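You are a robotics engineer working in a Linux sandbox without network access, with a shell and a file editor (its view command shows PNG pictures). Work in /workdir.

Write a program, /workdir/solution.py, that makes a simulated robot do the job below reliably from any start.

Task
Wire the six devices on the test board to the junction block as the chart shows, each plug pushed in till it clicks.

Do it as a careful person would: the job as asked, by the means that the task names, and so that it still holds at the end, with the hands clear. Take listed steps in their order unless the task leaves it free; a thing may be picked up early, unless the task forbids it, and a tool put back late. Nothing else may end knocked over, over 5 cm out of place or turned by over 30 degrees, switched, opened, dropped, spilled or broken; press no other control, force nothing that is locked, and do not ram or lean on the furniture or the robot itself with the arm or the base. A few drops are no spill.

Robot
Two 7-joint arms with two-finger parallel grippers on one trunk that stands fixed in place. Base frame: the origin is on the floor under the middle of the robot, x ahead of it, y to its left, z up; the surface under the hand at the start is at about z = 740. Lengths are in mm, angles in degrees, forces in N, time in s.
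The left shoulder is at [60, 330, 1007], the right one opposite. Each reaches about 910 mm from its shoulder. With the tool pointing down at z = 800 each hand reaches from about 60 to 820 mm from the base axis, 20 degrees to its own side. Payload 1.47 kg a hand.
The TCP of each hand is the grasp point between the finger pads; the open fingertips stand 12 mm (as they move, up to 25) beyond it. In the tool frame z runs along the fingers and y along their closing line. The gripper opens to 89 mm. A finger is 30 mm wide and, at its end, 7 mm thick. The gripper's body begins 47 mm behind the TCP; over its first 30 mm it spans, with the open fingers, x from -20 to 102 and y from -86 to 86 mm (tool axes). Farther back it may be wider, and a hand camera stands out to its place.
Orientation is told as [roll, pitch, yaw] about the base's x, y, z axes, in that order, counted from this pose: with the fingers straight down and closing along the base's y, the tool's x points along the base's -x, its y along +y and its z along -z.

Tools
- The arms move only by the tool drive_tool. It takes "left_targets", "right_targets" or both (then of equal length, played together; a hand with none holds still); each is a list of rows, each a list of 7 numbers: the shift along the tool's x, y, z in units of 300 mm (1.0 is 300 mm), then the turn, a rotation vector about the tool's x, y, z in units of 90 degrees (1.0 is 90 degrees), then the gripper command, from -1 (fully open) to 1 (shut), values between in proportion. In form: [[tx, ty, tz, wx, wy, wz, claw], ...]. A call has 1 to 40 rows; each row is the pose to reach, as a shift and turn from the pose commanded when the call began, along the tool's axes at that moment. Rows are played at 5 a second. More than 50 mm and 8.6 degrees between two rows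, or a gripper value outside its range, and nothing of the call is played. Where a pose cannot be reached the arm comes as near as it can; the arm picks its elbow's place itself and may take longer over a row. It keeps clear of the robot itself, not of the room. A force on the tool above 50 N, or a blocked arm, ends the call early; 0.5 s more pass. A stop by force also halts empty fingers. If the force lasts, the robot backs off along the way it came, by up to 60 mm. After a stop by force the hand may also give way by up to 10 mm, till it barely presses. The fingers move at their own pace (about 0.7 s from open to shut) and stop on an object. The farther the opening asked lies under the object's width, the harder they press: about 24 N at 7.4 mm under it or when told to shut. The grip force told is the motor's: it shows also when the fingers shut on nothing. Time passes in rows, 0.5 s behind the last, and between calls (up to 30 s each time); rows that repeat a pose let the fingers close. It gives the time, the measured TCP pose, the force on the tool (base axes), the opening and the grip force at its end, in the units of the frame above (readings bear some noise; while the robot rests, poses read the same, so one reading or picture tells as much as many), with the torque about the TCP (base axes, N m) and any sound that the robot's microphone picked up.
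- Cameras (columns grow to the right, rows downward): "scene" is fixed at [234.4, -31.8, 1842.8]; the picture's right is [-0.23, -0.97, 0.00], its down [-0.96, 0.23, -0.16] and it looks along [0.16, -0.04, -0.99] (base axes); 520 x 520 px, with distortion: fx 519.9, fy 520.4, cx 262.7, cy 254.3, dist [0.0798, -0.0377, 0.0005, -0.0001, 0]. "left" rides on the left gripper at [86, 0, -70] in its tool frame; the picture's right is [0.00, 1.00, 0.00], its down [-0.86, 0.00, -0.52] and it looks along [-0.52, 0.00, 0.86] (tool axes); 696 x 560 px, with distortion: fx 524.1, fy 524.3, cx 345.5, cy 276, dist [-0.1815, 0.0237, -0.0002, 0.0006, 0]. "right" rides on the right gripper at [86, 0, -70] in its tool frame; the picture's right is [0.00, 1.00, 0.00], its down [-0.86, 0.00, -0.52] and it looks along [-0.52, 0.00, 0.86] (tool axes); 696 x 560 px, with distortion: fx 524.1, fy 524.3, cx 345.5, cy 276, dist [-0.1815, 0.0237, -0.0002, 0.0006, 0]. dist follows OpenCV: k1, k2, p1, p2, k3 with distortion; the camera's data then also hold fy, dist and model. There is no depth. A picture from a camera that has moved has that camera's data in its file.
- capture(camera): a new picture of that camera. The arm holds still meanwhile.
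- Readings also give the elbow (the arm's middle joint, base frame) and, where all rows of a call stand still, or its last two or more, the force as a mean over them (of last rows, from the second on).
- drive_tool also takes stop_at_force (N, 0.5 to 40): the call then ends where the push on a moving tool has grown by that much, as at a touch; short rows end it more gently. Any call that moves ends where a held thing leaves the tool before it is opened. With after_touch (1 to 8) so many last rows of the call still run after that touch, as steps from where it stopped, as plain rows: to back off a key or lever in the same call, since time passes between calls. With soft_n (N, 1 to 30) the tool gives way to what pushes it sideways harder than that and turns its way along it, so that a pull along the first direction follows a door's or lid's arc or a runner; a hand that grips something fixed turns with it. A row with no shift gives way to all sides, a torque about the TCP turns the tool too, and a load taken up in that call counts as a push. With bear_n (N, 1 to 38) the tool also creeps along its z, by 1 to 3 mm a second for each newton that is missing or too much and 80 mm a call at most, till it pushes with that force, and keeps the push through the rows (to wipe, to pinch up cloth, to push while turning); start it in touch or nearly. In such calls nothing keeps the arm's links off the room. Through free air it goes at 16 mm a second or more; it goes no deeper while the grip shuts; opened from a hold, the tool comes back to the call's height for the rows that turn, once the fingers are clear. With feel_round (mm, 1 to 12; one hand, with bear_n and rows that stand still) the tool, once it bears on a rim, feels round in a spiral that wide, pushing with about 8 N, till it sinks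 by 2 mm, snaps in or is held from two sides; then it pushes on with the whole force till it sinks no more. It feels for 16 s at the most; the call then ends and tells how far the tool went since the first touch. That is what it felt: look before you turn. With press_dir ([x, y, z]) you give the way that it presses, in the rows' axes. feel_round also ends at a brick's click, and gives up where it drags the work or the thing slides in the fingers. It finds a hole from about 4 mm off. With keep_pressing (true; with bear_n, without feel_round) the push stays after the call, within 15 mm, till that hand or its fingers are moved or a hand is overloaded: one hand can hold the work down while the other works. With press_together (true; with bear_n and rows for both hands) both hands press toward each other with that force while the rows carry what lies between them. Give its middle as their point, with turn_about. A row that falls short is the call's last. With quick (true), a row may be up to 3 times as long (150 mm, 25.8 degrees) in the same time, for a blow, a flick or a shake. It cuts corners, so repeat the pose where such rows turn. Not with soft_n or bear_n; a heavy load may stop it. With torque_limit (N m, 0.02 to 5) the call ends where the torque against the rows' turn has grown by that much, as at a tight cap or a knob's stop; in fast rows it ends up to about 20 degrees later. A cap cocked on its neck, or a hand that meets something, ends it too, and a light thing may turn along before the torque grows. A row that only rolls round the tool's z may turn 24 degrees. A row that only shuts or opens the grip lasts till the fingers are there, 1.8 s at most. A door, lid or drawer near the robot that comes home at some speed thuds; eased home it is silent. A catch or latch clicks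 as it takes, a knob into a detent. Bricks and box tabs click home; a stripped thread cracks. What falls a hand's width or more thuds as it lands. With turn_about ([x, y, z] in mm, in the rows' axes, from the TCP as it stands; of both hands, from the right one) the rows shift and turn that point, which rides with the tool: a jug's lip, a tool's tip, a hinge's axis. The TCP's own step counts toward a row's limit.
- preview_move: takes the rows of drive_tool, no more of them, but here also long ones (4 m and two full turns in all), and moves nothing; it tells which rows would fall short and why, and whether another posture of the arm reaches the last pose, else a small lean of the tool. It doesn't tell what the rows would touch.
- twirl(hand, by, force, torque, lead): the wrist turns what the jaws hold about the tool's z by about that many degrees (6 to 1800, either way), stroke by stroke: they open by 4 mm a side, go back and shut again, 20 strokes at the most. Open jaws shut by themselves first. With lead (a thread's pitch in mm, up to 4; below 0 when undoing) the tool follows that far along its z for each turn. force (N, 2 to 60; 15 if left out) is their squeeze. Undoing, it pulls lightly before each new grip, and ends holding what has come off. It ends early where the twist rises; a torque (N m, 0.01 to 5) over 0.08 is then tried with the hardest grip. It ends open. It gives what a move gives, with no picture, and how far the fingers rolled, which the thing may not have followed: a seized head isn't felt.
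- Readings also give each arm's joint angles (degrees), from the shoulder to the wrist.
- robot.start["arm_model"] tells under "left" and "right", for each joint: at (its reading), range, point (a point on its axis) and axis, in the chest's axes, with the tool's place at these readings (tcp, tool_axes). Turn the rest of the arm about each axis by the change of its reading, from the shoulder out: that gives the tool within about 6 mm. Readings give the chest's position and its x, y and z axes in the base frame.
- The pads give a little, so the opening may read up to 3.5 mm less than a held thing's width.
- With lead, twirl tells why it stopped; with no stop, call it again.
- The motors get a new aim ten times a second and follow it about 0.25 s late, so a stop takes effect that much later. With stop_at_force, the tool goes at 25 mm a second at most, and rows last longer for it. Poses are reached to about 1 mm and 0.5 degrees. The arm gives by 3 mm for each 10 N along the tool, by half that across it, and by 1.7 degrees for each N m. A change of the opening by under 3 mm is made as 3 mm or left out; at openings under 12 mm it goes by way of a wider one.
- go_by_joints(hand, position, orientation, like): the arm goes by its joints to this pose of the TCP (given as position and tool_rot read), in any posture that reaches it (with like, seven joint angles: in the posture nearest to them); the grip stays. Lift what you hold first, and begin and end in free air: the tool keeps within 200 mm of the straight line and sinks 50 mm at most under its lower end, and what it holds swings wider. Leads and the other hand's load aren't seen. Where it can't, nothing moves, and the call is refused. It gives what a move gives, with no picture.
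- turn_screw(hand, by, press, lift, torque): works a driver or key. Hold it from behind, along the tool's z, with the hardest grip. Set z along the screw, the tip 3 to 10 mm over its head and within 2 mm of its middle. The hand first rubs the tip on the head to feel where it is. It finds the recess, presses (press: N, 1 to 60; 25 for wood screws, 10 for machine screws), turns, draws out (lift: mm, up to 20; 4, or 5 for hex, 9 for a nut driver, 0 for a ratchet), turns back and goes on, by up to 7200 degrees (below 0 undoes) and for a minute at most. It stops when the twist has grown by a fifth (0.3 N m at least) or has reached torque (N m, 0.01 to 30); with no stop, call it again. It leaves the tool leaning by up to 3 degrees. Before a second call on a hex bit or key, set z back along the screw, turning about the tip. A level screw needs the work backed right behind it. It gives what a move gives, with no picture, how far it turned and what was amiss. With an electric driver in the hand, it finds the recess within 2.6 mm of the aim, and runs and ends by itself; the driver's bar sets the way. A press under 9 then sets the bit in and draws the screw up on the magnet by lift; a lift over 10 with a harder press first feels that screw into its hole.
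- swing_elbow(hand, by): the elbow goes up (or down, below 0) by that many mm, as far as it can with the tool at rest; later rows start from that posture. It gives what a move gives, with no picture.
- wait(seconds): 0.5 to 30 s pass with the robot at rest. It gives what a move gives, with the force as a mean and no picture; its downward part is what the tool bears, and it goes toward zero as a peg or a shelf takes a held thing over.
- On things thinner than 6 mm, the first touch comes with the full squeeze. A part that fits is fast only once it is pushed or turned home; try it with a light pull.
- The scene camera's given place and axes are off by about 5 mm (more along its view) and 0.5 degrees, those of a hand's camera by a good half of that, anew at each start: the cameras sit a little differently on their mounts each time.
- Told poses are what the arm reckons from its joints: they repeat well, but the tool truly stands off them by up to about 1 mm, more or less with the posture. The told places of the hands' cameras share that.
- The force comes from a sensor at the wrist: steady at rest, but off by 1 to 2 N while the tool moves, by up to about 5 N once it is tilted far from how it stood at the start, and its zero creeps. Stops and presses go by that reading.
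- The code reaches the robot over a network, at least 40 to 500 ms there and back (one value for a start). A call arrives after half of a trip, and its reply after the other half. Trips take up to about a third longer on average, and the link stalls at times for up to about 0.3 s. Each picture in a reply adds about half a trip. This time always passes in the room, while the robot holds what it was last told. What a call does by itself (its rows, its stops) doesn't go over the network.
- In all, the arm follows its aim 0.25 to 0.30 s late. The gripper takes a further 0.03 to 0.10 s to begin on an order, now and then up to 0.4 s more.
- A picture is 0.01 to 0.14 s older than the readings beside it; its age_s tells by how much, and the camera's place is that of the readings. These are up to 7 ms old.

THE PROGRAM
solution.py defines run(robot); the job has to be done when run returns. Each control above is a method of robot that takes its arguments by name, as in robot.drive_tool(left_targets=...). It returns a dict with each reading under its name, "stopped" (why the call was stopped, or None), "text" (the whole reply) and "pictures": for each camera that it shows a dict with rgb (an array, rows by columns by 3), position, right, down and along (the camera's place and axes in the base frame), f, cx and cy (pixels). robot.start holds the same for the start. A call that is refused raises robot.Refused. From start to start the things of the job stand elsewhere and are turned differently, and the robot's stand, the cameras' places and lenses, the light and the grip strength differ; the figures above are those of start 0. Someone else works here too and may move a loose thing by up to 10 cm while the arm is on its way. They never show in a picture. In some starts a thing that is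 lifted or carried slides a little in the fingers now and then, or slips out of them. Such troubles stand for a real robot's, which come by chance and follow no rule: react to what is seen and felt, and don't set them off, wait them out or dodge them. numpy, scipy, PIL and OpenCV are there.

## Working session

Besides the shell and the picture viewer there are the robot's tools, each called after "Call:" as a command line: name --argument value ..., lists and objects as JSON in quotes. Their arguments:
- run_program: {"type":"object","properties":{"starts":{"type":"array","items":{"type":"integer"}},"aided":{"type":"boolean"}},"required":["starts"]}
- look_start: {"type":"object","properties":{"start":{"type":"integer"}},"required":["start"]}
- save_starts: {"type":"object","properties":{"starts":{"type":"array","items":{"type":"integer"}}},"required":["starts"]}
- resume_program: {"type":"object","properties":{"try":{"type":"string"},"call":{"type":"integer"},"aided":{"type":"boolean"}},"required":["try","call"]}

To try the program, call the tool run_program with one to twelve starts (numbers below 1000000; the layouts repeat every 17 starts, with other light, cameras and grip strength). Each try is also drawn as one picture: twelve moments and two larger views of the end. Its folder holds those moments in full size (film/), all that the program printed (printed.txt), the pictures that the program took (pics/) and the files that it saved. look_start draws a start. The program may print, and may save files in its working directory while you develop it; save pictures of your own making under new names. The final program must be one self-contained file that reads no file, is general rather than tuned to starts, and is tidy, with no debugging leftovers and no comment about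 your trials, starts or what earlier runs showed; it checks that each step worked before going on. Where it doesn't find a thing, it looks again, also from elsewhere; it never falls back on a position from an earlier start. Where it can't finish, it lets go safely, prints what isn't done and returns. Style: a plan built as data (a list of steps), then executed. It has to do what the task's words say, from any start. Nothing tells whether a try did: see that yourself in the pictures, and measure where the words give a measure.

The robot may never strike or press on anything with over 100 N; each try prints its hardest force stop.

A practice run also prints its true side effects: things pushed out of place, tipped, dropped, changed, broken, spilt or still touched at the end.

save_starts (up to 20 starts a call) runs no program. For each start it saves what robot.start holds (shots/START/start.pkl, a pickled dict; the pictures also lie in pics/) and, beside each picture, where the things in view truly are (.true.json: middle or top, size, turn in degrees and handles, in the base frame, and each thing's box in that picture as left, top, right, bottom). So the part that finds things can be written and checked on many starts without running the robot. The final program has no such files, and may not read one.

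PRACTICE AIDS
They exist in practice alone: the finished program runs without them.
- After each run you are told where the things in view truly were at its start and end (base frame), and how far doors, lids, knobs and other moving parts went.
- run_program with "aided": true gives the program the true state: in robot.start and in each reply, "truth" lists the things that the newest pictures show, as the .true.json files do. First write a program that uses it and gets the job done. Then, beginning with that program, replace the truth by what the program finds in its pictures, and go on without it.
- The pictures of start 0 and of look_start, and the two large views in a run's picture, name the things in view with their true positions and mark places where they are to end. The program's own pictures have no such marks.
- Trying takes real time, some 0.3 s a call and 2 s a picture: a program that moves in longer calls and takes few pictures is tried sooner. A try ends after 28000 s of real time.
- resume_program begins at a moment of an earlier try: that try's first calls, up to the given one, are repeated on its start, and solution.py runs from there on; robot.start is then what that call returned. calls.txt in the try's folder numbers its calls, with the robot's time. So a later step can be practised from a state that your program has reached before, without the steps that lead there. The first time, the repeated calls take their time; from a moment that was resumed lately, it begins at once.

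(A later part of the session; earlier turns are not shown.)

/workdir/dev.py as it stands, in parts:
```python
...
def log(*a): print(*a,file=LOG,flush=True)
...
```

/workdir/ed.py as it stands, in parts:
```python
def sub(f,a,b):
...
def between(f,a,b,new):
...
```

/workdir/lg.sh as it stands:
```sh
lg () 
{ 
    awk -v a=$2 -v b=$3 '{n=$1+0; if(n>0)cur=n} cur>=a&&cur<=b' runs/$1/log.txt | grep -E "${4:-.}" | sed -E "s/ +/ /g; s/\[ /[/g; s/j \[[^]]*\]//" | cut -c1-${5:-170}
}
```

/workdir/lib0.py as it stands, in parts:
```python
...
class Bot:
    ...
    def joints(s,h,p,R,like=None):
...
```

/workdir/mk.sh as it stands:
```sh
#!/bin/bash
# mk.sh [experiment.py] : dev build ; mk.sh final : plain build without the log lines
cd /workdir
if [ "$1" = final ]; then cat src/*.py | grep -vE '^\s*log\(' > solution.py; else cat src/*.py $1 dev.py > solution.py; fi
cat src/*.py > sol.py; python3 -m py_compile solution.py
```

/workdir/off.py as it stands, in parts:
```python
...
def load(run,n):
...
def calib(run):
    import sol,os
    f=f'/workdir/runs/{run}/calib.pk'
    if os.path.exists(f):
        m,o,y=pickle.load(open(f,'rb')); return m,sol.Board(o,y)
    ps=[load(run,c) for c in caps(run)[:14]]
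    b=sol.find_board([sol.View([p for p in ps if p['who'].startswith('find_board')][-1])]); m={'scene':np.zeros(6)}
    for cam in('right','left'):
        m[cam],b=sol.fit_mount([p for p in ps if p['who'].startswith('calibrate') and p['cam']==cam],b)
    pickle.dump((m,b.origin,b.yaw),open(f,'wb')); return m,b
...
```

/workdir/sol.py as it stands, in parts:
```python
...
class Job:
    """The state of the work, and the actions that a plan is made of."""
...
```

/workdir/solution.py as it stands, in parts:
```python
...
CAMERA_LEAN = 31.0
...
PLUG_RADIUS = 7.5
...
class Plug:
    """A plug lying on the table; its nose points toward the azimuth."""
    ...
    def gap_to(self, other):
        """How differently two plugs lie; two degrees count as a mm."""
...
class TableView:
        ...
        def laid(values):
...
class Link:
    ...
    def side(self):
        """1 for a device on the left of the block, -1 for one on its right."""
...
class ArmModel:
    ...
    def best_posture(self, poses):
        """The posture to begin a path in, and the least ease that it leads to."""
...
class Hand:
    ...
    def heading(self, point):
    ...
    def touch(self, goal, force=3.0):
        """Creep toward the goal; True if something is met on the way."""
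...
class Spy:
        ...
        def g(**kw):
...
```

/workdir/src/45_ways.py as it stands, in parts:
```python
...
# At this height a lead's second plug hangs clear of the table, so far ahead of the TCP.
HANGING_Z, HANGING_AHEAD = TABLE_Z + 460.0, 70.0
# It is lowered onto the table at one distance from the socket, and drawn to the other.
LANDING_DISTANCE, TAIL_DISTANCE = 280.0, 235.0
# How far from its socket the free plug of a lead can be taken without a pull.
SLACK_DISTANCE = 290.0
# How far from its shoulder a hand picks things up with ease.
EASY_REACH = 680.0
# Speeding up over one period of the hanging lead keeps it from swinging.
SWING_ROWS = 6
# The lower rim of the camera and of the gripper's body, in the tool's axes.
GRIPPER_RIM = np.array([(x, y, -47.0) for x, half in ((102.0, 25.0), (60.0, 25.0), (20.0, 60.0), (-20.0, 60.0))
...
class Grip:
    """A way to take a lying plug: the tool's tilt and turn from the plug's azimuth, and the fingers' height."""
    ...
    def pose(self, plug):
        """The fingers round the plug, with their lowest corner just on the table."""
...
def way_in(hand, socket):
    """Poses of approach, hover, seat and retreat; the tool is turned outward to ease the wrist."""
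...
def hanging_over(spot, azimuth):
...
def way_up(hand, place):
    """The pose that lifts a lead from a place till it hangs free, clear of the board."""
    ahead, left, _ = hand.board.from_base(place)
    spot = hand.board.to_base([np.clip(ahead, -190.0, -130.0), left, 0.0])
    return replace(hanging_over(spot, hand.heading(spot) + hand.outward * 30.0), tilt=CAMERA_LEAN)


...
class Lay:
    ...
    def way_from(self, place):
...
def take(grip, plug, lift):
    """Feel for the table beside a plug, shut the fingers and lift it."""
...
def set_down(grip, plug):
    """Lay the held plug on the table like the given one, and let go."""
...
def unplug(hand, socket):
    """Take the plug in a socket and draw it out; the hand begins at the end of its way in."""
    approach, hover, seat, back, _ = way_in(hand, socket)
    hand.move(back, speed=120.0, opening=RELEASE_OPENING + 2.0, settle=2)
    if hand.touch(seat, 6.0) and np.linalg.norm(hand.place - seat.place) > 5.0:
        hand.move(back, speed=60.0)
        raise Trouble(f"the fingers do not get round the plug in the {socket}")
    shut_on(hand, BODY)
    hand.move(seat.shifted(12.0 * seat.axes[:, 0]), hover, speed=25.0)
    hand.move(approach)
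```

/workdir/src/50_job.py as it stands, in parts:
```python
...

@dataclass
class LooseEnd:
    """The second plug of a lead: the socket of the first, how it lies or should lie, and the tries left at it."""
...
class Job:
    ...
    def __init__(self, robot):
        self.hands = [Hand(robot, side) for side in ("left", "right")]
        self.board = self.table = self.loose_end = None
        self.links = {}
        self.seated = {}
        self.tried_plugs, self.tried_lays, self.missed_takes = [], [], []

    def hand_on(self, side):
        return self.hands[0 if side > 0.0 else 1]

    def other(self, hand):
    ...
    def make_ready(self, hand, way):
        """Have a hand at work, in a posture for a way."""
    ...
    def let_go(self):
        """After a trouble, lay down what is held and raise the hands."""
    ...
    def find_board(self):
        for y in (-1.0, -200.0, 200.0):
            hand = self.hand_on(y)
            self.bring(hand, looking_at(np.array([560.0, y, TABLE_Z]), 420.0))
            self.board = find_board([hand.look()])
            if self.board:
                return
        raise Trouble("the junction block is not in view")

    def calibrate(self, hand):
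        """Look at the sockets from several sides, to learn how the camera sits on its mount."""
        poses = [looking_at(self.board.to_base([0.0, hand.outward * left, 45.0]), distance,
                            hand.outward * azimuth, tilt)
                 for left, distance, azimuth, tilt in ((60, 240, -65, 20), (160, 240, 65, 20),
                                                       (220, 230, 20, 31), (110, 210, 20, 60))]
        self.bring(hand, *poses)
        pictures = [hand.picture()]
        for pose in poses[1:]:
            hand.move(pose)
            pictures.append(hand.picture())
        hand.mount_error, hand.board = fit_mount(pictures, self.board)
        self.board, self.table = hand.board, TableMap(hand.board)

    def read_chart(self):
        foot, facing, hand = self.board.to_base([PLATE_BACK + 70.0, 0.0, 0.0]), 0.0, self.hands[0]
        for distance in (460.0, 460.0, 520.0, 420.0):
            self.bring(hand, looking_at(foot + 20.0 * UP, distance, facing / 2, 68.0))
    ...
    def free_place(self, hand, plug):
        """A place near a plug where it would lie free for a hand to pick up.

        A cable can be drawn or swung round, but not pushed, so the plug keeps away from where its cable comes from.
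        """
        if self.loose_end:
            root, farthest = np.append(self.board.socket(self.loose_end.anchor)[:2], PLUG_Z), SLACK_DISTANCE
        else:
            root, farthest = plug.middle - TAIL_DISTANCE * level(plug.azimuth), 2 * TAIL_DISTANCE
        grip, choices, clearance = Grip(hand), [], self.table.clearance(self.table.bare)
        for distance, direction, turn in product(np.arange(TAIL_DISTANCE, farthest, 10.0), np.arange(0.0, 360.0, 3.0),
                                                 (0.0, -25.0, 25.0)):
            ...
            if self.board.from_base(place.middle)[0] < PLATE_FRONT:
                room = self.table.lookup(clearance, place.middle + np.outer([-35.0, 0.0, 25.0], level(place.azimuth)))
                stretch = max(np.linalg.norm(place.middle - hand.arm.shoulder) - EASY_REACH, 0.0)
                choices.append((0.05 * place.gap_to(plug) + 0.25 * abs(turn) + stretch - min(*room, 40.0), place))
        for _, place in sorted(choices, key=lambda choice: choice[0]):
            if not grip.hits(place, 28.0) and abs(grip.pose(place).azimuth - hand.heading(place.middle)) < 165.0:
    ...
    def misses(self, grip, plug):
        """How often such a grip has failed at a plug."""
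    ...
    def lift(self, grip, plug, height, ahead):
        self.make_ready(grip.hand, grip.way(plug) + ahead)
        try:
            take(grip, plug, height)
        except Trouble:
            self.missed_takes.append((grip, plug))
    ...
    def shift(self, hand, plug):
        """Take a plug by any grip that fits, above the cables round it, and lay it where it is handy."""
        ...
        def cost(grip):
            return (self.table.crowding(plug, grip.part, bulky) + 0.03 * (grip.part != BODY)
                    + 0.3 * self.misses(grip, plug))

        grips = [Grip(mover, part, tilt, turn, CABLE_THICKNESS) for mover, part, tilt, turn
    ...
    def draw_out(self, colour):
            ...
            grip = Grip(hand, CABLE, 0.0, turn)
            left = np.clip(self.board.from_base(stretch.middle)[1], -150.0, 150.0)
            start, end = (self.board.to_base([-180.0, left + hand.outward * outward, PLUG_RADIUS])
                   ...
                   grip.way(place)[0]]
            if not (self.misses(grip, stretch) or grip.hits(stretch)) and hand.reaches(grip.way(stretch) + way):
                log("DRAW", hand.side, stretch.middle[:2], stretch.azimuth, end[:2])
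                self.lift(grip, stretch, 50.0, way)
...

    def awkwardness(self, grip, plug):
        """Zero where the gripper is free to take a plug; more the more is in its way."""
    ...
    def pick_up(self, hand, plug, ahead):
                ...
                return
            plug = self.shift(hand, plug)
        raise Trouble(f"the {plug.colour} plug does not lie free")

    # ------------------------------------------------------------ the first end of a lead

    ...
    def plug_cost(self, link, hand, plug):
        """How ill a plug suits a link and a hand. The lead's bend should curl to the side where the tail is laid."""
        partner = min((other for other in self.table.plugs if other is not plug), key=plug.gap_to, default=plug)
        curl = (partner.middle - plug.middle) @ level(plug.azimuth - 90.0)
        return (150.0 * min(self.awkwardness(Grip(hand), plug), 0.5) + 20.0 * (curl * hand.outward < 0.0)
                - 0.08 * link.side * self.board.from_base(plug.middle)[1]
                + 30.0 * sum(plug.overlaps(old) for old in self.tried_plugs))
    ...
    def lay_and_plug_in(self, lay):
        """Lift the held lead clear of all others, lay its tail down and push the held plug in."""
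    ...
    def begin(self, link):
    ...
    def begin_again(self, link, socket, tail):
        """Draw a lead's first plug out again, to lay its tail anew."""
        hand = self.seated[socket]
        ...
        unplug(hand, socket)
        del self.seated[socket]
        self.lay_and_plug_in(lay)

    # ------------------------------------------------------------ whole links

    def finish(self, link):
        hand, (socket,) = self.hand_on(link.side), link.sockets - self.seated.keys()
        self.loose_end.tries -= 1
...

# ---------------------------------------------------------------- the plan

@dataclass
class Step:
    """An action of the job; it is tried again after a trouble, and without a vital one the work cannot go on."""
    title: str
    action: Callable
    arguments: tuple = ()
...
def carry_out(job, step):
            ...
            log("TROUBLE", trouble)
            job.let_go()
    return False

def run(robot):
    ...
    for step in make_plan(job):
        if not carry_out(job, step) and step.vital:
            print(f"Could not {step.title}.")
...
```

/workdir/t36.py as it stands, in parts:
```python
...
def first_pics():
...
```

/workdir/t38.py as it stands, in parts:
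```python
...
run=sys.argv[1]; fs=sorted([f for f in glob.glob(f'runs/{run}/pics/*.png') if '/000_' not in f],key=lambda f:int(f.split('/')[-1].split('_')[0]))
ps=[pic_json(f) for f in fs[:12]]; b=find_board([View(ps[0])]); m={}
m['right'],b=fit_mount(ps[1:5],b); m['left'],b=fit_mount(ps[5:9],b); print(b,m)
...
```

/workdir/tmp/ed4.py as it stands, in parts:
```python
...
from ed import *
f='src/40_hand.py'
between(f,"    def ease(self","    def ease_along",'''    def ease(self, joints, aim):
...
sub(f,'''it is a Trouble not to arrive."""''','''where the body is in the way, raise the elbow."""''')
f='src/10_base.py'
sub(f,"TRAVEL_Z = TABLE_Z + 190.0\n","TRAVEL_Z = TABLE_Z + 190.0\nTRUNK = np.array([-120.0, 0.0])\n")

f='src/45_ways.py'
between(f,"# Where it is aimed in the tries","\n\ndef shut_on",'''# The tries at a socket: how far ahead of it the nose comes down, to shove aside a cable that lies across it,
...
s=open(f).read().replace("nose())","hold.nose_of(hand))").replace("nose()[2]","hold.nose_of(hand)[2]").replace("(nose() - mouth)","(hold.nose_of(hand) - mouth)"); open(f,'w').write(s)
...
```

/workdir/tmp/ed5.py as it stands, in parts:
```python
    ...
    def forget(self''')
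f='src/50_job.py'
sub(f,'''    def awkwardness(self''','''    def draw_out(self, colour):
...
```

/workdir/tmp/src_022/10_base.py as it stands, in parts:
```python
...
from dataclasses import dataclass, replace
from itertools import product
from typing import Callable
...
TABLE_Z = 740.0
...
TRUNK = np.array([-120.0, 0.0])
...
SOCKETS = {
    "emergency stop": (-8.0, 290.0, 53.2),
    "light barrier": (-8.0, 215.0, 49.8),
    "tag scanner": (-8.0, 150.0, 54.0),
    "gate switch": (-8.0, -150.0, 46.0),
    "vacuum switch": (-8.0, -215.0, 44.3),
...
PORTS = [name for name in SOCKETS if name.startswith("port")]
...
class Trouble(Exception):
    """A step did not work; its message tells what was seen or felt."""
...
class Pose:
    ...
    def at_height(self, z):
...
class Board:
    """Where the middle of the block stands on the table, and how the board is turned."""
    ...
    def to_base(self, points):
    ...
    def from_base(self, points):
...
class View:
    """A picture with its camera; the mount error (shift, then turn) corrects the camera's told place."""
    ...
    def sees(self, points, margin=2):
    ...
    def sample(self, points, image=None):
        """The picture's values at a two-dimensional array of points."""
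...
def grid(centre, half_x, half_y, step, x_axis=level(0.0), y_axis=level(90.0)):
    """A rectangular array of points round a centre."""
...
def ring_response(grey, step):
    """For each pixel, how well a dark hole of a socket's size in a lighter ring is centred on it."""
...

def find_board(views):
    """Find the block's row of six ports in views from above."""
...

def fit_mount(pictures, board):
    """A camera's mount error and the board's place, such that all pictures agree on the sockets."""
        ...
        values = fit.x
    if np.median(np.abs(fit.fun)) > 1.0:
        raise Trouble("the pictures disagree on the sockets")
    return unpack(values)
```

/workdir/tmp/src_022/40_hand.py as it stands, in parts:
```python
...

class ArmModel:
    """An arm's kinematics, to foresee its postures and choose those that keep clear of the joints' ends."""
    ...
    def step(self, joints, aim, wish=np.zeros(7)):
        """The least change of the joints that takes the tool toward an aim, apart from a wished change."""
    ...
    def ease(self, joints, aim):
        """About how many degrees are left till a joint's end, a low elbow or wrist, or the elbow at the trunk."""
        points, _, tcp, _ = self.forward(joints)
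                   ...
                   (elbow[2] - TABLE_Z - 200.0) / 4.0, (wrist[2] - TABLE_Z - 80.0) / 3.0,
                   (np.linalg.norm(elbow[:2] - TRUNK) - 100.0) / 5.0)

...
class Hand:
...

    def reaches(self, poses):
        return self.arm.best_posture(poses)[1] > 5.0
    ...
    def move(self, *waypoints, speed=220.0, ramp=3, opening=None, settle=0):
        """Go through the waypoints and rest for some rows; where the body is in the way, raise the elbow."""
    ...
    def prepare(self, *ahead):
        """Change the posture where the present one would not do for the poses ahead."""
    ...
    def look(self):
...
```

```bash
cd /workdir; export OMP_NUM_THREADS=1; python3 - <<'E'
from ed import *
B='src/10_base.py'; H='src/40_hand.py'; W='src/45_ways.py'; J='src/50_job.py'
sub(B,'from itertools import product','from itertools import cycle, islice, product')
between(B,'def find_board(views):','def fit_mount','''def find_board(view):
    """Find the block's row of six ports from above; the camera's height, and so the scale, is known only roughly."""
    points = grid(np.array([570.0, 0.0, TABLE_Z + SOCKETS["port 1"][2]]), 200, 500, 1.0)
    response = ring_response(view.sample(points).mean(axis=-1), 1.0) * view.sees(points, 10)
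    response = ndimage.maximum_filter(response, 3)
    best_score, best = 0.8, None
    for yaw, scale in product(np.arange(-40.0, 40.1, 1.0), np.arange(0.94, 1.07, 0.02)):
        offsets = scale * Board(np.zeros(3), yaw).to_base([SOCKETS[port] for port in PORTS])
        scores = [np.roll(response, -np.round(offset[:2]).astype(int), axis=(0, 1)) for offset in offsets]
        score = (np.mean(scores, axis=0) + np.min(scores, axis=0)) / 2
        spot = np.unravel_index(score.argmax(), score.shape)
        if score[spot] > best_score:
            best_score, best = score[spot], Board(np.append(points[spot][:2], TABLE_Z), yaw)
    return best


''')
sub(B,'''    if np.median(np.abs(fit.fun)) > 1.0:
        raise Trouble("the pictures disagree on the sockets")
''','''    if len({name for _, name, _ in sightings}.difference(PORTS)) < 2:
        raise Trouble("the devices are not where the block would have them")
    if np.median(np.abs(fit.fun)) > 1.0:
        raise Trouble("the pictures disagree on the sockets")
''')
sub(H,'''        """About how many degrees are left till a joint's end, a low elbow or wrist, or the elbow at the trunk."""''',
'''        """About how many degrees are left till a joint's end or a stretched arm, or till the table or the trunk."""''')
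sub(H,'''                   (np.linalg.norm(elbow[:2] - TRUNK) - 100.0) / 5.0)''','''                   (np.linalg.norm(elbow[:2] - TRUNK) - 100.0) / 5.0, np.degrees(joints[3]) - 38.0)''')
sub(H,'''    def reaches(self, poses):''','''    def stretch(self, point):
        """How far a point lies beyond the arm's easy reach."""
        return max(np.linalg.norm(point - self.arm.shoulder) - EASY_REACH, 0.0)

    def reaches(self, poses):''')
sub(W,'''# How far from its shoulder a hand picks things up with ease.
EASY_REACH = 680.0
''','')
sub(H,'''class ArmModel:''','''# How far from its shoulder a hand picks things up with ease.
EASY_REACH = 680.0


class ArmModel:''')
sub(W,'''@dataclass
class Lay:''','''def way_along(grip, plug, left):
    """Poses that let a hanging lead down and trail it toward the hand's side, and how its held part then lies."""
    start, end = (grip.hand.board.to_base([-180.0, left + grip.hand.outward * outward, PLUG_RADIUS])
                  for outward in (-30.0, 300.0))
    place = replace(plug, middle=end)
    return [replace(grip.pose(place), place=start).at_height(HANGING_Z), grip.way(place)[0]], place


@dataclass
class Lay:''')
sub(J,'''        self.tried_plugs, self.tried_lays, self.missed_takes = [], [], []

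    def hand_on''','''        self.tried_plugs, self.tried_lays, self.missed_takes = [], [], []
        self.lookouts = cycle((-1.0, -200.0, 200.0, 1.0, -120.0, 120.0))
        self.troubles = 0

    def hand_on''')
sub(J,'''        for y in (-1.0, -200.0, 200.0):
''','''        for y in islice(self.lookouts, 3):
''')
sub(J,'''            self.board = find_board([hand.look()])
            if self.board:
                return
''','''            if board := find_board(hand.look()):
                self.board = board
                return
''')
sub(J,'''        hand.mount_error, hand.board = fit_mount(pictures, self.board)
''','''        try:
            hand.mount_error, hand.board = fit_mount(pictures, self.board)
        except Trouble:
            self.find_board()
            raise
''')
sub(J,'''                stretch = max(np.linalg.norm(place.middle - hand.arm.shoulder) - EASY_REACH, 0.0)
                choices.append((0.05 * place.gap_to(plug) + 0.25 * abs(turn) + stretch - min(*room, 40.0), place))
''','''                effort = 0.05 * place.gap_to(plug) + 0.25 * abs(turn) + hand.stretch(place.middle)
                choices.append((effort - min(*room, 40.0), place))
''')
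sub(J,'''        self.make_ready(grip.hand, grip.way(plug) + ahead)
        try:
            take(grip, plug, height)
''','''        try:
            self.make_ready(grip.hand, grip.way(plug) + ahead)
            take(grip, plug, height)
''')
sub(J,'''                    + 0.3 * self.misses(grip, plug))
''','''                    + 0.3 * self.misses(grip, plug) + 0.002 * grip.hand.stretch(plug.middle))
''')
between(J,'''            left = np.clip(self.board.from_base(stretch.middle)[1], -150.0, 150.0)''','''            if not (self.misses(grip, stretch)''',
'''            way, place = way_along(grip, stretch, np.clip(self.board.from_base(stretch.middle)[1], -150.0, 150.0))
            way.insert(0, grip.pose(stretch).at_height(HANGING_Z))
''')
sub(J,'stretch.azimuth, end[:2])','stretch.azimuth, place.middle[:2])')
sub(J,'''    def awkwardness(self''','''    def pass_over(self, hand, colour):
        """Lift the held lead clear and lay it out on the table, with its free end toward the other hand."""
        grip = Grip(hand)
        way, place = way_along(grip, Plug(hand.place, hand.outward * 90.0, colour), hand.outward * 30.0)
        hand.move(way_up(hand, hand.place), speed=150.0, ramp=SWING_ROWS)
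        hand.prepare(*way, grip.pose(place))
        hand.move(*way, speed=120.0, ramp=SWING_ROWS)
        set_down(grip, place)

    def awkwardness(self''')
sub(J,'''            plug = self.shift(hand, plug)
        raise Trouble''','''            plug = self.shift(hand, plug)
        if self.loose_end:
            self.loose_end.tries = 0
        raise Trouble''')
sub(J,'''        """How ill a plug suits a link and a hand. The lead's bend should curl to the side where the tail is laid."""
''','''        """How ill a plug suits a link and a hand.

        The lead's bend should curl to the side where the tail is laid, and that should be the device's side.
        """
''')
sub(J,'''        return (150.0 * min(self.awkwardness(Grip(hand), plug), 0.5) + 20.0 * (curl * hand.outward < 0.0)
''','''        crossing = 15.0 + 60.0 * sum(old.hand is hand for old in self.tried_lays)
        return (150.0 * min(self.awkwardness(Grip(hand), plug), 0.5) + 20.0 * (curl * hand.outward < 0.0)
                + crossing * (hand.outward != link.side)
''')
sub(J,'''        """Draw a lead's first plug out again, to lay its tail anew."""''','''        """Draw a lead's first plug out again, to lay its tail anew; on the other side, if it got caught on this one."""''')
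sub(J,'''        del self.seated[socket]
        self.lay_and_plug_in(lay)
''','''        del self.seated[socket]
        if tail and hand.outward != link.side:
            self.pass_over(hand, link.colour)
            self.begin(link)
        else:
            self.lay_and_plug_in(lay)
''')
sub(J,'''# ---------------------------------------------------------------- the plan

''','''# ---------------------------------------------------------------- the plan

# After so many troubles, more tries would only tangle the leads.
MOST_TROUBLES = 15


''')
sub(J,'''            job.let_go()
''','''            job.troubles += 1
            job.let_go()
''')
sub(J,'''and step.vital:''','''and (step.vital or job.troubles >= MOST_TROUBLES):''')
sub('off.py',"sol.find_board([sol.View([p for p in ps if p['who'].startswith('find_board')][-1])])","sol.find_board(sol.View([p for p in ps if p['who'].startswith('find_board')][-1]))")
sub('t38.py','find_board([View(ps[0])])','find_board(View(ps[0]))')
E
./mk.sh final;  awk 'length>120{print FILENAME":"FNR": "length}' solution.py
cat > t41.py <<'E'
from t36 import *; import time
for run,c,p in first_pics():
    if run[:3] in('020','022','023','024'):
        view=View(p)
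        points = grid(np.array([570.0, 0.0, TABLE_Z + 40]), 200, 500, 1.0)
        response = ndimage.maximum_filter(ring_response(view.sample(points).mean(axis=-1), 1.0) * view.sees(points, 10),3)
        S=[]
        for yaw,scale in product((-1,0,1),np.arange(.94,1.07,.02)):
            offsets = scale*Board(np.zeros(3), yaw).to_base([SOCKETS[port] for port in PORTS])
            scores = np.array([np.roll(response, -np.round(offset[:2]).astype(int), axis=(0, 1)) for offset in offsets])
            S.append((np.mean(scores, axis=0) + np.min(scores, axis=0)) / 2)
        score=np.max(S,axis=0); s=np.unravel_index(score.argmax(), score.shape); best=score[s]
        score[:,max(s[1]-12,0):s[1]+12]=0
        print(run[9:],points[s][1],'%.2f/%.2f'%(best,score.max()),end='; ')
t=time.time(); print(find_board(View(load('024_start57',3))),find_board(View(load('024_start57',5))),time.time()-t)
E
python3 t41.py
```

```text
29 0.0 0.94/0.57; 30 -100.0 0.92/0.63; 31 -146.0 0.96/0.70; 32 1.0 0.88/0.51; 33 -49.0 0.95/0.55; 35 0.0 0.85/0.53; 37 -5.0 0.97/0.56; 42 -149.0 0.88/0.65; 34 -150.0 0.96/0.71; 36 -148.0 0.94/0.69; 38 50.0 0.96/0.56; 40 -1.0 0.91/0.52; 43 -51.0 0.93/0.54; 44 -103.0 0.89/0.64; 45 -149.0 0.96/0.68; 49 -2.0 0.90/0.54; 50 -47.0 0.95/0.56; 51 -152.0 0.95/0.72; 52 -5.0 0.89/0.53; 53 -154.0 0.95/0.70; 54 -1.0 0.94/0.56; 55 51.0 0.94/0.55; 56 -102.0 0.95/0.67; 57 -1.0 0.89/0.53; 58 -149.0 0.94/0.67; 59 -150.0 0.90/0.69; 57 -1.0 0.89/0.53; 57 -41.0 0.68/0.45; Board(origin=array([521.,  -1., 740.]), yaw=np.float64(-1.0)) None 2.3434059619903564
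```

```bash
cd /workdir; export OMP_NUM_THREADS=1; sed -i 's/best_score, best = 0.8, None/best_score, best = 0.78, None/' src/10_base.py; cat > e9.py <<'E'

_finish=Job.finish; FORCED=set()
def finish(self, link):
    if self.seated[self.loose_end.anchor].outward != link.side and link.device not in FORCED:
        FORCED.add(link.device); self.loose_end.tries=0; raise Trouble('forced')
    _finish(self, link)
Job.finish=finish
E
cat e2.py >> e9.py; sed -i 's/CAP=170/CAP=1600/' dev.py; ./mk.sh e9.py
```

```text
(no output)
```

Call:
run_program --starts '[55,57,44,38]' --aided true

```text
start 55: the program ran to its end; ended at 1458 s after 815 calls; force stops 0; side effects: none; picture: runs/025_start55/film.png
truly, at the start (base frame, mm): yellow lead middle [441.0, 249.0, 743.0]; yellow plug middle [398.0, 376.0, 747.0], turned 10.0 degrees; yellow plug middle [440.0, 383.0, 747.0], turned -171.0 degrees; grey lead middle [457.0, -12.0, 743.0]; grey plug middle [371.0, 91.0, 747.0], turned -149.0 degrees; grey plug middle [407.0, 113.0, 747.0], turned -150.0 degrees; grey lead middle [430.0, -320.0, 746.0]; grey plug middle [388.0, -194.0, 747.0], turned -161.0 degrees; grey plug middle [412.0, -190.0, 748.0], turned -156.0 degrees; yellow lead middle [540.0, 374.0, 743.0]; yellow plug middle [597.0, 475.0, 747.0], turned -13.0 degrees; yellow plug middle [638.0, 465.0, 747.0], turned 166.0 degrees; grey lead middle [511.0, -58.0, 745.0]; grey plug middle [501.0, 66.0, 747.0], turned -179.0 degrees; grey plug middle [543.0, 66.0, 747.0], turned 180.0 degrees; grey lead middle [461.0, -291.0, 745.0]
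truly, at the end (base frame, mm): yellow lead middle [635.0, 249.0, 818.0]; yellow plug middle [610.0, 340.0, 809.0], turned 44.0 degrees; yellow plug middle [618.0, 101.0, 795.0], turned -115.0 degrees; grey lead middle [636.0, -124.0, 815.0]; grey plug middle [609.0, -165.0, 799.0], turned 71.0 degrees; grey plug middle [618.0, -35.0, 795.0], turned -31.0 degrees; grey lead middle [608.0, 168.0, 823.0]; grey plug middle [610.0, 266.0, 805.0], turned 45.0 degrees; grey plug middle [618.0, 33.0, 795.0], turned 72.0 degrees; yellow lead middle [599.0, -33.0, 810.0]; yellow plug middle [619.0, 68.0, 795.0], turned -4.0 degrees; yellow plug middle [610.0, -100.0, 801.0], turned -47.0 degrees; grey lead middle [684.0, 177.0, 877.0]; grey plug middle [618.0, 135.0, 795.0], turned 31.0 degrees; grey plug middle [609.0, 200.0, 809.0], turned 39.0 degrees; grey lead middle [567.0, -120.0, 862.0]
wire the signal lamp: the right hand did not arrive (stopped in row 4 (right hand): the held thing left the tool; the commanded pose is now the measured one)
wire the emergency stop: the yellow plug is not where it should be
wire the vacuum switch: the grey plug is not where it should be
wire the light barrier: forced
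wire the light barrier: the right hand did not arrive (out of reach)
wire the light barrier: the left hand did not arrive (out of reach)
wire the light barrier: the plug has moved in the fingers
wire the light barrier: the grey plug is not where it should be
All six devices are wired.

start 57: the program ran to its end; ended at 1034 s after 566 calls; force stops 0; side effects: none; picture: runs/025_start57/film.png
truly, at the start (base frame, mm): yellow lead middle [251.0, 175.0, 743.0]; yellow plug middle [272.0, 307.0, 747.0], turned -19.0 degrees; yellow plug middle [312.0, 294.0, 747.0], turned -19.0 degrees; grey lead middle [324.0, -135.0, 743.0]; grey plug middle [286.0, -7.0, 747.0], turned -172.0 degrees; grey plug middle [327.0, -1.0, 747.0], turned -174.0 degrees; grey lead middle [346.0, -336.0, 743.0]; grey plug middle [290.0, -215.0, 747.0], turned -164.0 degrees; grey plug middle [330.0, -203.0, 747.0], turned -165.0 degrees; yellow lead middle [424.0, 237.0, 743.0]; yellow plug middle [404.0, 345.0, 747.0], turned 32.0 degrees; yellow plug middle [405.0, 371.0, 747.0], turned 51.0 degrees; grey lead middle [404.0, -80.0, 743.0]; grey plug middle [406.0, 51.0, 747.0], turned 177.0 degrees; grey plug middle [447.0, 49.0, 747.0], turned -1.0 degrees; grey lead middle [420.0, -320.0, 744.0]
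truly, at the end (base frame, mm): yellow lead middle [564.0, 176.0, 847.0]; yellow plug middle [510.0, 290.0, 810.0], turned 42.0 degrees; yellow plug middle [518.0, 52.0, 796.0], turned -85.0 degrees; grey lead middle [570.0, -161.0, 885.0]; grey plug middle [518.0, -85.0, 795.0], turned 27.0 degrees; grey plug middle [509.0, -215.0, 799.0], turned -34.0 degrees; grey lead middle [521.0, 97.0, 846.0]; grey plug middle [518.0, -17.0, 795.0], turned 33.0 degrees; grey plug middle [510.0, 215.0, 805.0], turned -106.0 degrees; yellow lead middle [480.0, -72.0, 803.0]; yellow plug middle [518.0, 17.0, 795.0], turned -64.0 degrees; yellow plug middle [509.0, -149.0, 801.0], turned -70.0 degrees; grey lead middle [538.0, 83.0, 825.0]; grey plug middle [517.0, 85.0, 795.0], turned 26.0 degrees; grey plug middle [509.0, 150.0, 809.0], turned -143.0 degrees; grey lead middle [574.0, -183.0, 865.0]
wire the vacuum switch: the plug has moved in the fingers
wire the gate switch: forced
wire the tag scanner: the fingers did not come down on the table
wire the light barrier: the grey plug is not where it should be
All six devices are wired.

start 44: the program ran to its end; ended at 1546 s after 747 calls; force stops 0; side effects: none; picture: runs/025_start44/film.png
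truly, at the start (base frame, mm): yellow lead middle [390.0, 229.0, 743.0]; yellow plug middle [364.0, 361.0, 747.0], turned 4.0 degrees; yellow plug middle [406.0, 363.0, 747.0], turned -178.0 degrees; grey lead middle [299.0, -146.0, 743.0]; grey plug middle [294.0, -12.0, 747.0], turned 173.0 degrees; grey plug middle [335.0, -17.0, 747.0], turned 171.0 degrees; grey lead middle [271.0, -458.0, 743.0]; grey plug middle [284.0, -324.0, 747.0], turned 165.0 degrees; grey plug middle [324.0, -334.0, 747.0], turned 165.0 degrees; yellow lead middle [432.0, 228.0, 744.0]; yellow plug middle [472.0, 356.0, 747.0], turned -26.0 degrees; yellow plug middle [511.0, 337.0, 747.0], turned -26.0 degrees; grey lead middle [400.0, -142.0, 743.0]; grey plug middle [400.0, -7.0, 747.0], turned 171.0 degrees; grey plug middle [442.0, -14.0, 747.0], turned 169.0 degrees; grey lead middle [424.0, -408.0, 743.0]
truly, at the end (base frame, mm): yellow lead middle [576.0, 69.0, 823.0]; yellow plug middle [518.0, -48.0, 795.0], turned 9.0 degrees; yellow plug middle [510.0, 190.0, 809.0], turned -72.0 degrees; grey lead middle [582.0, -251.0, 815.0]; grey plug middle [509.0, -314.0, 800.0], turned 130.0 degrees; grey plug middle [518.0, -185.0, 796.0], turned -27.0 degrees; grey lead middle [563.0, -276.0, 853.0]; grey plug middle [518.0, -151.0, 795.0], turned 24.0 degrees; grey plug middle [510.0, -390.0, 799.0], turned -17.0 degrees; yellow lead middle [520.0, -161.0, 813.0]; yellow plug middle [510.0, -250.0, 802.0], turned 45.0 degrees; yellow plug middle [518.0, -83.0, 795.0], turned -36.0 degrees; grey lead middle [592.0, 24.0, 822.0]; grey plug middle [518.0, -15.0, 795.0], turned 10.0 degrees; grey plug middle [510.0, 50.0, 809.0], turned -105.0 degrees; grey lead middle [511.0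, -43.0, 828.0]
wire the vacuum switch: the right hand did not arrive (stopped in row 5 (right hand): the held thing left the tool; the commanded pose is now the measured one)
wire the gate switch: forced
wire the gate switch: the left hand did not arrive (out of reach)
wire the light barrier: forced
wire the light barrier: the fingers do not get round the plug in the port 4
wire the light barrier: the fingers do not get round the plug in the port 4
wire the light barrier: the fingers do not get round the plug in the port 4
wire the light barrier: the fingers do not get round the plug in the port 4
All six devices are wired.

start 38: the program ran to its end; ended at 1057 s after 564 calls; force stops 0; side effects: none; picture: runs/025_start38/film.png
truly, at the start (base frame, mm): yellow lead middle [441.0, 249.0, 743.0]; yellow plug middle [398.0, 376.0, 747.0], turned 10.0 degrees; yellow plug middle [440.0, 383.0, 747.0], turned -171.0 degrees; grey lead middle [457.0, -12.0, 743.0]; grey plug middle [371.0, 91.0, 747.0], turned -149.0 degrees; grey plug middle [407.0, 113.0, 747.0], turned -150.0 degrees; grey lead middle [430.0, -320.0, 746.0]; grey plug middle [388.0, -194.0, 747.0], turned -161.0 degrees; grey plug middle [412.0, -190.0, 748.0], turned -156.0 degrees; yellow lead middle [540.0, 374.0, 743.0]; yellow plug middle [597.0, 475.0, 747.0], turned -13.0 degrees; yellow plug middle [638.0, 465.0, 747.0], turned 166.0 degrees; grey lead middle [511.0, -58.0, 745.0]; grey plug middle [501.0, 66.0, 747.0], turned -179.0 degrees; grey plug middle [543.0, 66.0, 747.0], turned 180.0 degrees; grey lead middle [461.0, -291.0, 745.0]
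truly, at the end (base frame, mm): yellow lead middle [665.0, 222.0, 860.0]; yellow plug middle [610.0, 339.0, 811.0], turned 23.0 degrees; yellow plug middle [617.0, 102.0, 795.0], turned -1.0 degrees; grey lead middle [690.0, 199.0, 833.0]; grey plug middle [617.0, 135.0, 795.0], turned 26.0 degrees; grey plug middle [610.0, 200.0, 809.0], turned -18.0 degrees; grey lead middle [679.0, -116.0, 841.0]; grey plug middle [618.0, -35.0, 795.0], turned 24.0 degrees; grey plug middle [610.0, -165.0, 799.0], turned 162.0 degrees; yellow lead middle [562.0, -34.0, 786.0]; yellow plug middle [617.0, 67.0, 795.0], turned -63.0 degrees; yellow plug middle [610.0, -100.0, 801.0], turned -53.0 degrees; grey lead middle [640.0, 160.0, 884.0]; grey plug middle [610.0, 265.0, 805.0], turned 42.0 degrees; grey plug middle [618.0, 33.0, 796.0], turned -31.0 degrees; grey lead middle [665.0, -119.0, 849.0]
wire the gate switch: the left hand did not arrive (stopped in row 9 (left hand): the held thing left the tool; the commanded pose is now the measured one)
wire the gate switch: forced
All six devices are wired.
```

```bash
cd /workdir; export OMP_NUM_THREADS=1; grep -n -A14 "RING emergency" runs/025_start38/log.txt | grep -vE "push_home<" | sed -E 's/ j \[[^]]*\]//' | cut -c1-170 | head -20; python3 - <<'E'
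import glob,re,numpy as np
D=[]
for f in glob.glob('/workdir/runs/02[025]_*/log.txt'):
    L=open(f).read().split('\n')
    for i,l in enumerate(L):
        if 'snap' in l and L[i+1].startswith('PUSH'):
            v=[float(x) for x in re.findall(r'-?\d+\.?\d*',L[i+1])]; D.append((v[4],v[7]))
D=np.array(D); print(len(D),np.percentile(D[:,0],[0,5,25,50,75,95,100]),np.percentile(D[:,1],[0,5,25,50,75,95,100]))
E
cat t35.py | head -20; . ./lg.sh; grep -B3 "TROUBLE.*out of reach" runs/025_*/log.txt | grep -v TROUBLE | cut -d/ -f2- | sed 's/log.txt//' | cut -c1-290
```

```text
144:RING emergency stop [0.8 0.1 0. ]
150-129 press<push_home L t247/504 [590.4 329.1 827.1] [   0   71 -149] F [-0.5  0.4  4.7] w 14.7 
151-PUSH 7.0 0.0 [-0.2  0.4 -1.7] [-0.8  0.   5.9]
152-130 press<push_home L t248/507 [590.5 329.3 825.4] [   0   71 -149] F [2.4 1.5 8.1] w 14.7 
153-PUSH 12.0 0.0 [-0.1  0.6 -3.5] [ 2.3 -0.5  9.3]
154-131 press<push_home L t249/510 [590.  329.2 823.9] [   1   71 -148] F [ 2.5  1.9 12.9] w 14.7 
155-PUSH 16.0 0.0 [-0.4  0.7 -4.8] [ 2.5 -0.2 14.1]
156-132 press<push_home L t250/513 [589.4 328.8 819.9] [   1   71 -149] F [ 2.2  1.2 11.7] w 14.7 ['heard: snap']
157-PUSH 19.0 0.0 [-1.2  0.7 -8.9] [ 1.9 -0.7 12.9]
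158-133 press<push_home L t252/516 [589.7 328.9 820. ] [   0   71 -150] F [-1.9  0.2  3.3] w 14.7 
259 [-13.8  -11.61 -10.05  -9.2   -8.35  -6.9   -4.7 ] [ 8.4   8.8   9.35 11.9  12.9  14.8  23.7 ]
# history of the plug in a socket: t35.py run socket
from off import *; from sol import *; import sys
run,s=sys.argv[1:3]; m,b=calib(run); q=b.socket(s)+16*UP; last=None
for c in caps(run):
    p=pickle.load(open(f'runs/{run}/c{c}.pkl','rb'))
    for t in p['truth']:
        if 'plug' in t['name'] and np.linalg.norm(t['centre']-q)<12:
            k=(t['centre'],t.get('tilt'))
            if k!=last: print(c,p['who'][:10],k); last=k
025_start44/-310 unplug<begin_again L t642/1387 [508.9 -86.  921.8] [   0   50 -160] F [-0.3  0.1  0. ] w 14.8 j [ 60  24  -4 103 -60  57 114] 
025_start44/-311 pass_over<begin_again L t646/1402 [ 321.3  -60.  1199.9] [  0  31 158] F [-0.1 -0.3 -0.2] w 14.8 j [ 67 -18  -1 107 -23  69  48] 
025_start44/-312 pass_over<begin_again L t650/1415 [ 332.8  -91.8 1198. ] [  0 -11 102] F [ 0.1 -0.2 -0.3] w 14.8 j [ 62  37  -9  21   2 132 -23] ['left hand out of reach, approached as far as the arm can: row 13 (row 13: the arm is stretched; short by 6.0 mm and 8.0 degrees)']
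--
025_start55/-558 unplug<begin_again R t1002/2474 [610.4  35.5 920.8] [  0  50 160] F [ 0.1  0.4 -0.9] w 14.4 j [ 49  29  -5  98 -63  48 107] 
025_start55/-559 pass_over<begin_again R t1006/2490 [ 418.4   22.7 1199.6] [   0   31 -170] F [ 0.9  0.  -1.3] w 14.4 j [ 49 -12   4 102 -21  68  46] 
025_start55/-560 pass_over<begin_again R t1010/2504 [ 431.9   41.1 1198.4] [   0   -6 -112] F [ 0.7 -0.6 -0.6] w 14.4 j [ 47  35  -4  25   0 125 -24] ['right hand out of reach, approached as far as the arm can: row 13 (row 13: the arm is stretched; short by 5.0 mm and 10.0 degrees)']
--
025_start55/-583 grip<shut_on L t1052/2618 [ 502.2 -216.3  769.7] [  0 -20 -89] F [ 0.5  0.2 -0.6] w 14.4 j [ 47  50   2  82  20  35 124] 
025_start55/-584 take<lift L t1054/2623 [ 502.4 -216.   868.8] [  0 -20 -89] F [ 0.5  0.4 -0.7] w 14.4 j [ 48  41   0  80  18  45 128] 
025_start55/-585 lay_and_plug_in<begin L t1058/2639 [ 459.2 -201.3 1042.5] [   0    7 -148] F [ 0.8  0.4 -1.9] w 14.4 j [ 59  56 -15  21   6 103  83] ['left hand out of reach, approached as far as the arm can: row 12 (row 12: the arm is stretched; short by 11.0 mm and 4.0 degrees)']
```

```bash
cd /workdir; export OMP_NUM_THREADS=1; grep -E "unplug" runs/025_start44/log.txt | sed -E 's/ j \[[^]]*\]//; s/begin_again//' | cut -c1-150 | tail -19; python3 t35.py 025_start38 "emergency stop" | head; grep -c . runs/025_start44/log.txt; grep -E "survey<begin_again.*capture" runs/025_start44/log.txt | cut -d' ' -f1 | tr '\n' ' '; ls runs/025_start44/film
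```

```text
307 touch<unplug L t636/1363 [496.3 -90.5 806.8] [   0   70 -160] F [-0.2 -0.1  0.3] w 23.6 
309 unplug< L t640/1380 [496.4 -90.5 858.8] [   0   70 -160] F [-0.2 -0.1  0. ] w 14.8 ['heard: pop']
310 unplug< L t642/1387 [508.9 -86.  921.8] [   0   50 -160] F [-0.3  0.1  0. ] w 14.8 
475 unplug< R t987/2237 [471.5 -99.8 817.3] [  0  70 160] F [ 0.2 -0.8  0. ] w 24.5 
476 touch<unplug R t990/2248 [ 488.9 -105.2  811.3] [  0  70 160] F [-1.2  0.9  2.3] w 24.5 ["stopped in row 12 (right hand): the force on the tool ch
477 unplug< R t992/2254 [ 471.4 -101.6  816.9] [  0  70 160] F [ 0.5 -0.8 -0.1] w 24.5 
491 unplug< R t1023/2310 [ 471.3 -100.8  816.9] [  0  70 160] F [ 0.4 -0.7  0.3] w 23.6 
492 touch<unplug R t1026/2324 [ 489.2 -105.2  810.1] [  0  70 160] F [-1.6  0.7  2.2] w 23.6 ["stopped in row 13 (right hand): the force on the tool c
493 unplug< R t1028/2330 [ 471.6 -101.9  817.7] [  1  70 161] F [ 0.3 -0.7  0.1] w 23.6 
507 unplug< R t1059/2375 [ 471.7 -101.   817.3] [  0  70 160] F [ 0.5 -0.7  0.3] w 23.6 
508 touch<unplug R t1062/2390 [ 489.5 -105.8  810.7] [  0  70 160] F [-1.2  1.1  2.1] w 23.6 ["stopped in row 13 (right hand): the force on the tool c
509 unplug< R t1064/2395 [ 471.8 -101.4  816.9] [  0  70 160] F [ 0.5 -0.7  0.2] w 23.6 
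523 unplug< R t1096/2448 [471.8 -99.2 817.8] [ -1  70 159] F [ 0.4 -0.7  0.3] w 24.5 
524 touch<unplug R t1099/2461 [ 491.4 -107.   810.3] [ -1  70 159] F [-0.2 -0.9  1.4] w 24.0 ["stopped in row 13 (right hand): the force on the tool c
525 unplug< R t1101/2469 [470.9 -99.4 817.7] [  0  70 160] F [ 0.4 -0.5  0.1] w 24.5 
539 unplug< R t1132/2517 [471.5 -99.8 817.5] [  0  70 160] F [ 0.6 -0.6  0.3] w 23.6 
540 touch<unplug R t1136/2530 [ 495.4 -108.5  808.5] [  0  70 160] F [-2.3 -0.5  2.2] w 23.6 
542 unplug< R t1141/2557 [ 496.  -108.6  857.4] [  1  70 161] F [ 1.   0.3 -8.9] w 14.8 ['heard: pop']
543 unplug< R t1143/2570 [ 510.  -113.2  923.2] [  0  50 160] F [ 0.3 -0.7 -0.7] w 14.8 ['heard: pop']
162 survey<beg ([609.0, 340.0, 809.0], 2)
267 survey<beg ([610.0, 338.0, 811.0], 5)
473 look_for<p ([610.0, 339.0, 811.0], 5)
481 plug_in<fi ([610.0, 339.0, 811.0], 4)
923
296 298 301 303 465 467 470 472 481 483 486 488 497 499 502 504 513 515 518 520 529 531 534 536 00_0s.png
01_56s.png
02_108s.png
03_158s.png
04_254s.png
05_390s.png
06_598s.png
07_780s.png
08_967s.png
09_1132s.png
10_1393s.png
11_1546s.png
```

```bash
cd /workdir; export OMP_NUM_THREADS=1; python3 - <<'E'
from ed import *
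W='src/45_ways.py'; J='src/50_job.py'
sub(W,'''HANGING_Z, HANGING_AHEAD = TABLE_Z + 460.0, 70.0
''','''HANGING_Z, HANGING_AHEAD = TABLE_Z + 460.0, 70.0
# How far from its shoulder a hand can let a lead hang.
HANGING_REACH = 600.0
''')
sub(W,'''    """The pose that lifts a lead from a place till it hangs free, clear of the board."""''','''    """The pose that lifts a lead from a place till it hangs free, clear of the board and within reach."""''')
sub(W,'''    return replace(hanging_over(spot, hand.heading(spot)''','''    x, y, _ = hand.arm.shoulder
    leeway = np.sqrt(max(HANGING_REACH ** 2 - (spot[0] - x) ** 2, 0.0))
    spot[1] = np.clip(spot[1], y - leeway, y + leeway)
    return replace(hanging_over(spot, hand.heading(spot)''')
sub(W,'hand.touch(seat, 6.0)','hand.touch(seat, 12.0)')
sub(J,'''        hand.move(way_up(hand, hand.place), speed=150.0, ramp=SWING_ROWS)
        hand.prepare(*way, grip.pose(place))
''','''        way[0].tilt = CAMERA_LEAN
        hand.move(way_up(hand, hand.place), speed=150.0, ramp=SWING_ROWS)
        hand.prepare(*way, grip.pose(place))
''')
E
./mk.sh final; awk 'length>120{print FILENAME":"FNR": "length}' solution.py
cat > t42.py <<'E'
from off import *; from sol import *
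class R: start=pickle.load(open('shots/4/start.pkl','rb'))
job=Job(R)
for o in ((518,-150),(518,0),(618,50),(668,-50),(568,-150)):
    b=Board(np.array([*o,740.]),0); out=[]
    for h in job.hands:
        h.board=b; g=Grip(h); p=way_in(h,'port 4')[0]
        way,place=way_along(g,Plug(p.place,h.outward*90.,''),h.outward*30.); way[0].tilt=CAMERA_LEAN
        out.append(round(h.arm.best_posture([way_up(h,p.place),*way,g.pose(place)])[1]))
        for v in (100,0,-100,-200,-266):
          es=[]
          for az in (90,-90):
            pl=Plug(b.to_base([-130,h.outward*v,7.5]),az,''); lay=Lay(h,'', 'port 4',h.outward*142.)
            es.append((round(h.arm.best_posture(g.way(pl))[1]),round(h.arm.best_posture(g.way(pl)+lay.way_from(pl.middle)[:2])[1])))
          out.append('%d/%d,%d/%d'%(*es[0],*es[1]))
        out.append('|')
    print(o,*out)
E
python3 t42.py
```

```text
(518, -150) 20 20/20,20/20 20/20,20/20 -222/-222,20/20 -2006/-2006,20/9 -4422/-4422,-40/-40 | 20 20/20,20/20 20/20,20/20 20/20,20/20 20/20,20/20 20/20,20/20 |
(518, 0) 19 20/20,20/20 20/20,20/20 20/20,20/20 -14/-14,20/20 -322/-322,20/20 | 19 20/20,20/20 20/20,20/20 20/20,20/20 20/20,-14/-14 20/20,-338/-338 |
(618, 50) 20 20/20,20/20 20/20,20/20 20/20,20/20 -29/-29,20/20 -476/-476,20/20 | 20 20/20,20/20 20/20,20/20 20/20,-27/-27 20/20,-461/-461 11/-3,-2209/-2209 |
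(668, -50) 20 20/20,20/20 20/20,20/20 -224/-224,20/20 -1076/-1076,20/10 -2192/-2192,-40/-40 | 20 20/20,20/20 20/20,20/20 20/20,20/20 20/20,-209/-209 20/20,-2720/-2720 |
(568, -150) 20 20/20,20/20 10/10,20/20 -367/-367,20/20 -1898/-1898,11/0 -2123/-2123,-184/-184 | 20 20/20,20/20 20/20,20/20 20/20,20/20 20/20,20/20 20/20,20/20 |
```

```bash
cd /workdir; cp solution.py tmp/final_026.py; cp -r src tmp/src_026; grep -c "log(" solution.py; tail -42 solution.py; uptime
```

```text
3
    arguments: tuple = ()
    tries: int = 3
    vital: bool = False


def make_plan(job):
    """The steps of the job; the second round of wiring does only what the first one has left.

    The devices come in an order that keeps the loops of wired leads off the sockets that are still open.
    """
    devices = ("signal lamp", "emergency stop", "vacuum switch", "gate switch", "tag scanner", "light barrier")
    wiring = [Step(f"wire the {device}", job.wire, (device,), tries=6) for device in devices]
    calibration = [Step(f"calibrate the {hand.side} camera", job.calibrate, (hand,), vital=True)
                   for hand in reversed(job.hands)]
    check = Step("check the sockets", job.check_sockets)
    return [Step("find the board", job.find_board, vital=True),
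            *calibration,
            Step("read the chart", job.read_chart, vital=True),
            *wiring, check, *wiring, check]


def carry_out(job, step):
    for _ in range(step.tries):
        try:
            step.action(*step.arguments)
            return True
        except Trouble as trouble:
            print(f"{step.title}: {trouble}")
            job.troubles += 1
            job.let_go()
    return False


def run(robot):
    job = Job(robot)
    for step in make_plan(job):
        if not carry_out(job, step) and (step.vital or job.troubles >= MOST_TROUBLES):
            print(f"Could not {step.title}.")
            break
    carry_out(job, Step("clear the hands", job.park))
    open_sockets = [socket for socket in SOCKETS if socket not in job.seated]
    print(f"Not plugged in: {', '.join(open_sockets)}." if open_sockets else "All six devices are wired.")
 14:31:38 up 13:34,  0 users,  load average: 0.12, 0.07, 0.01
```

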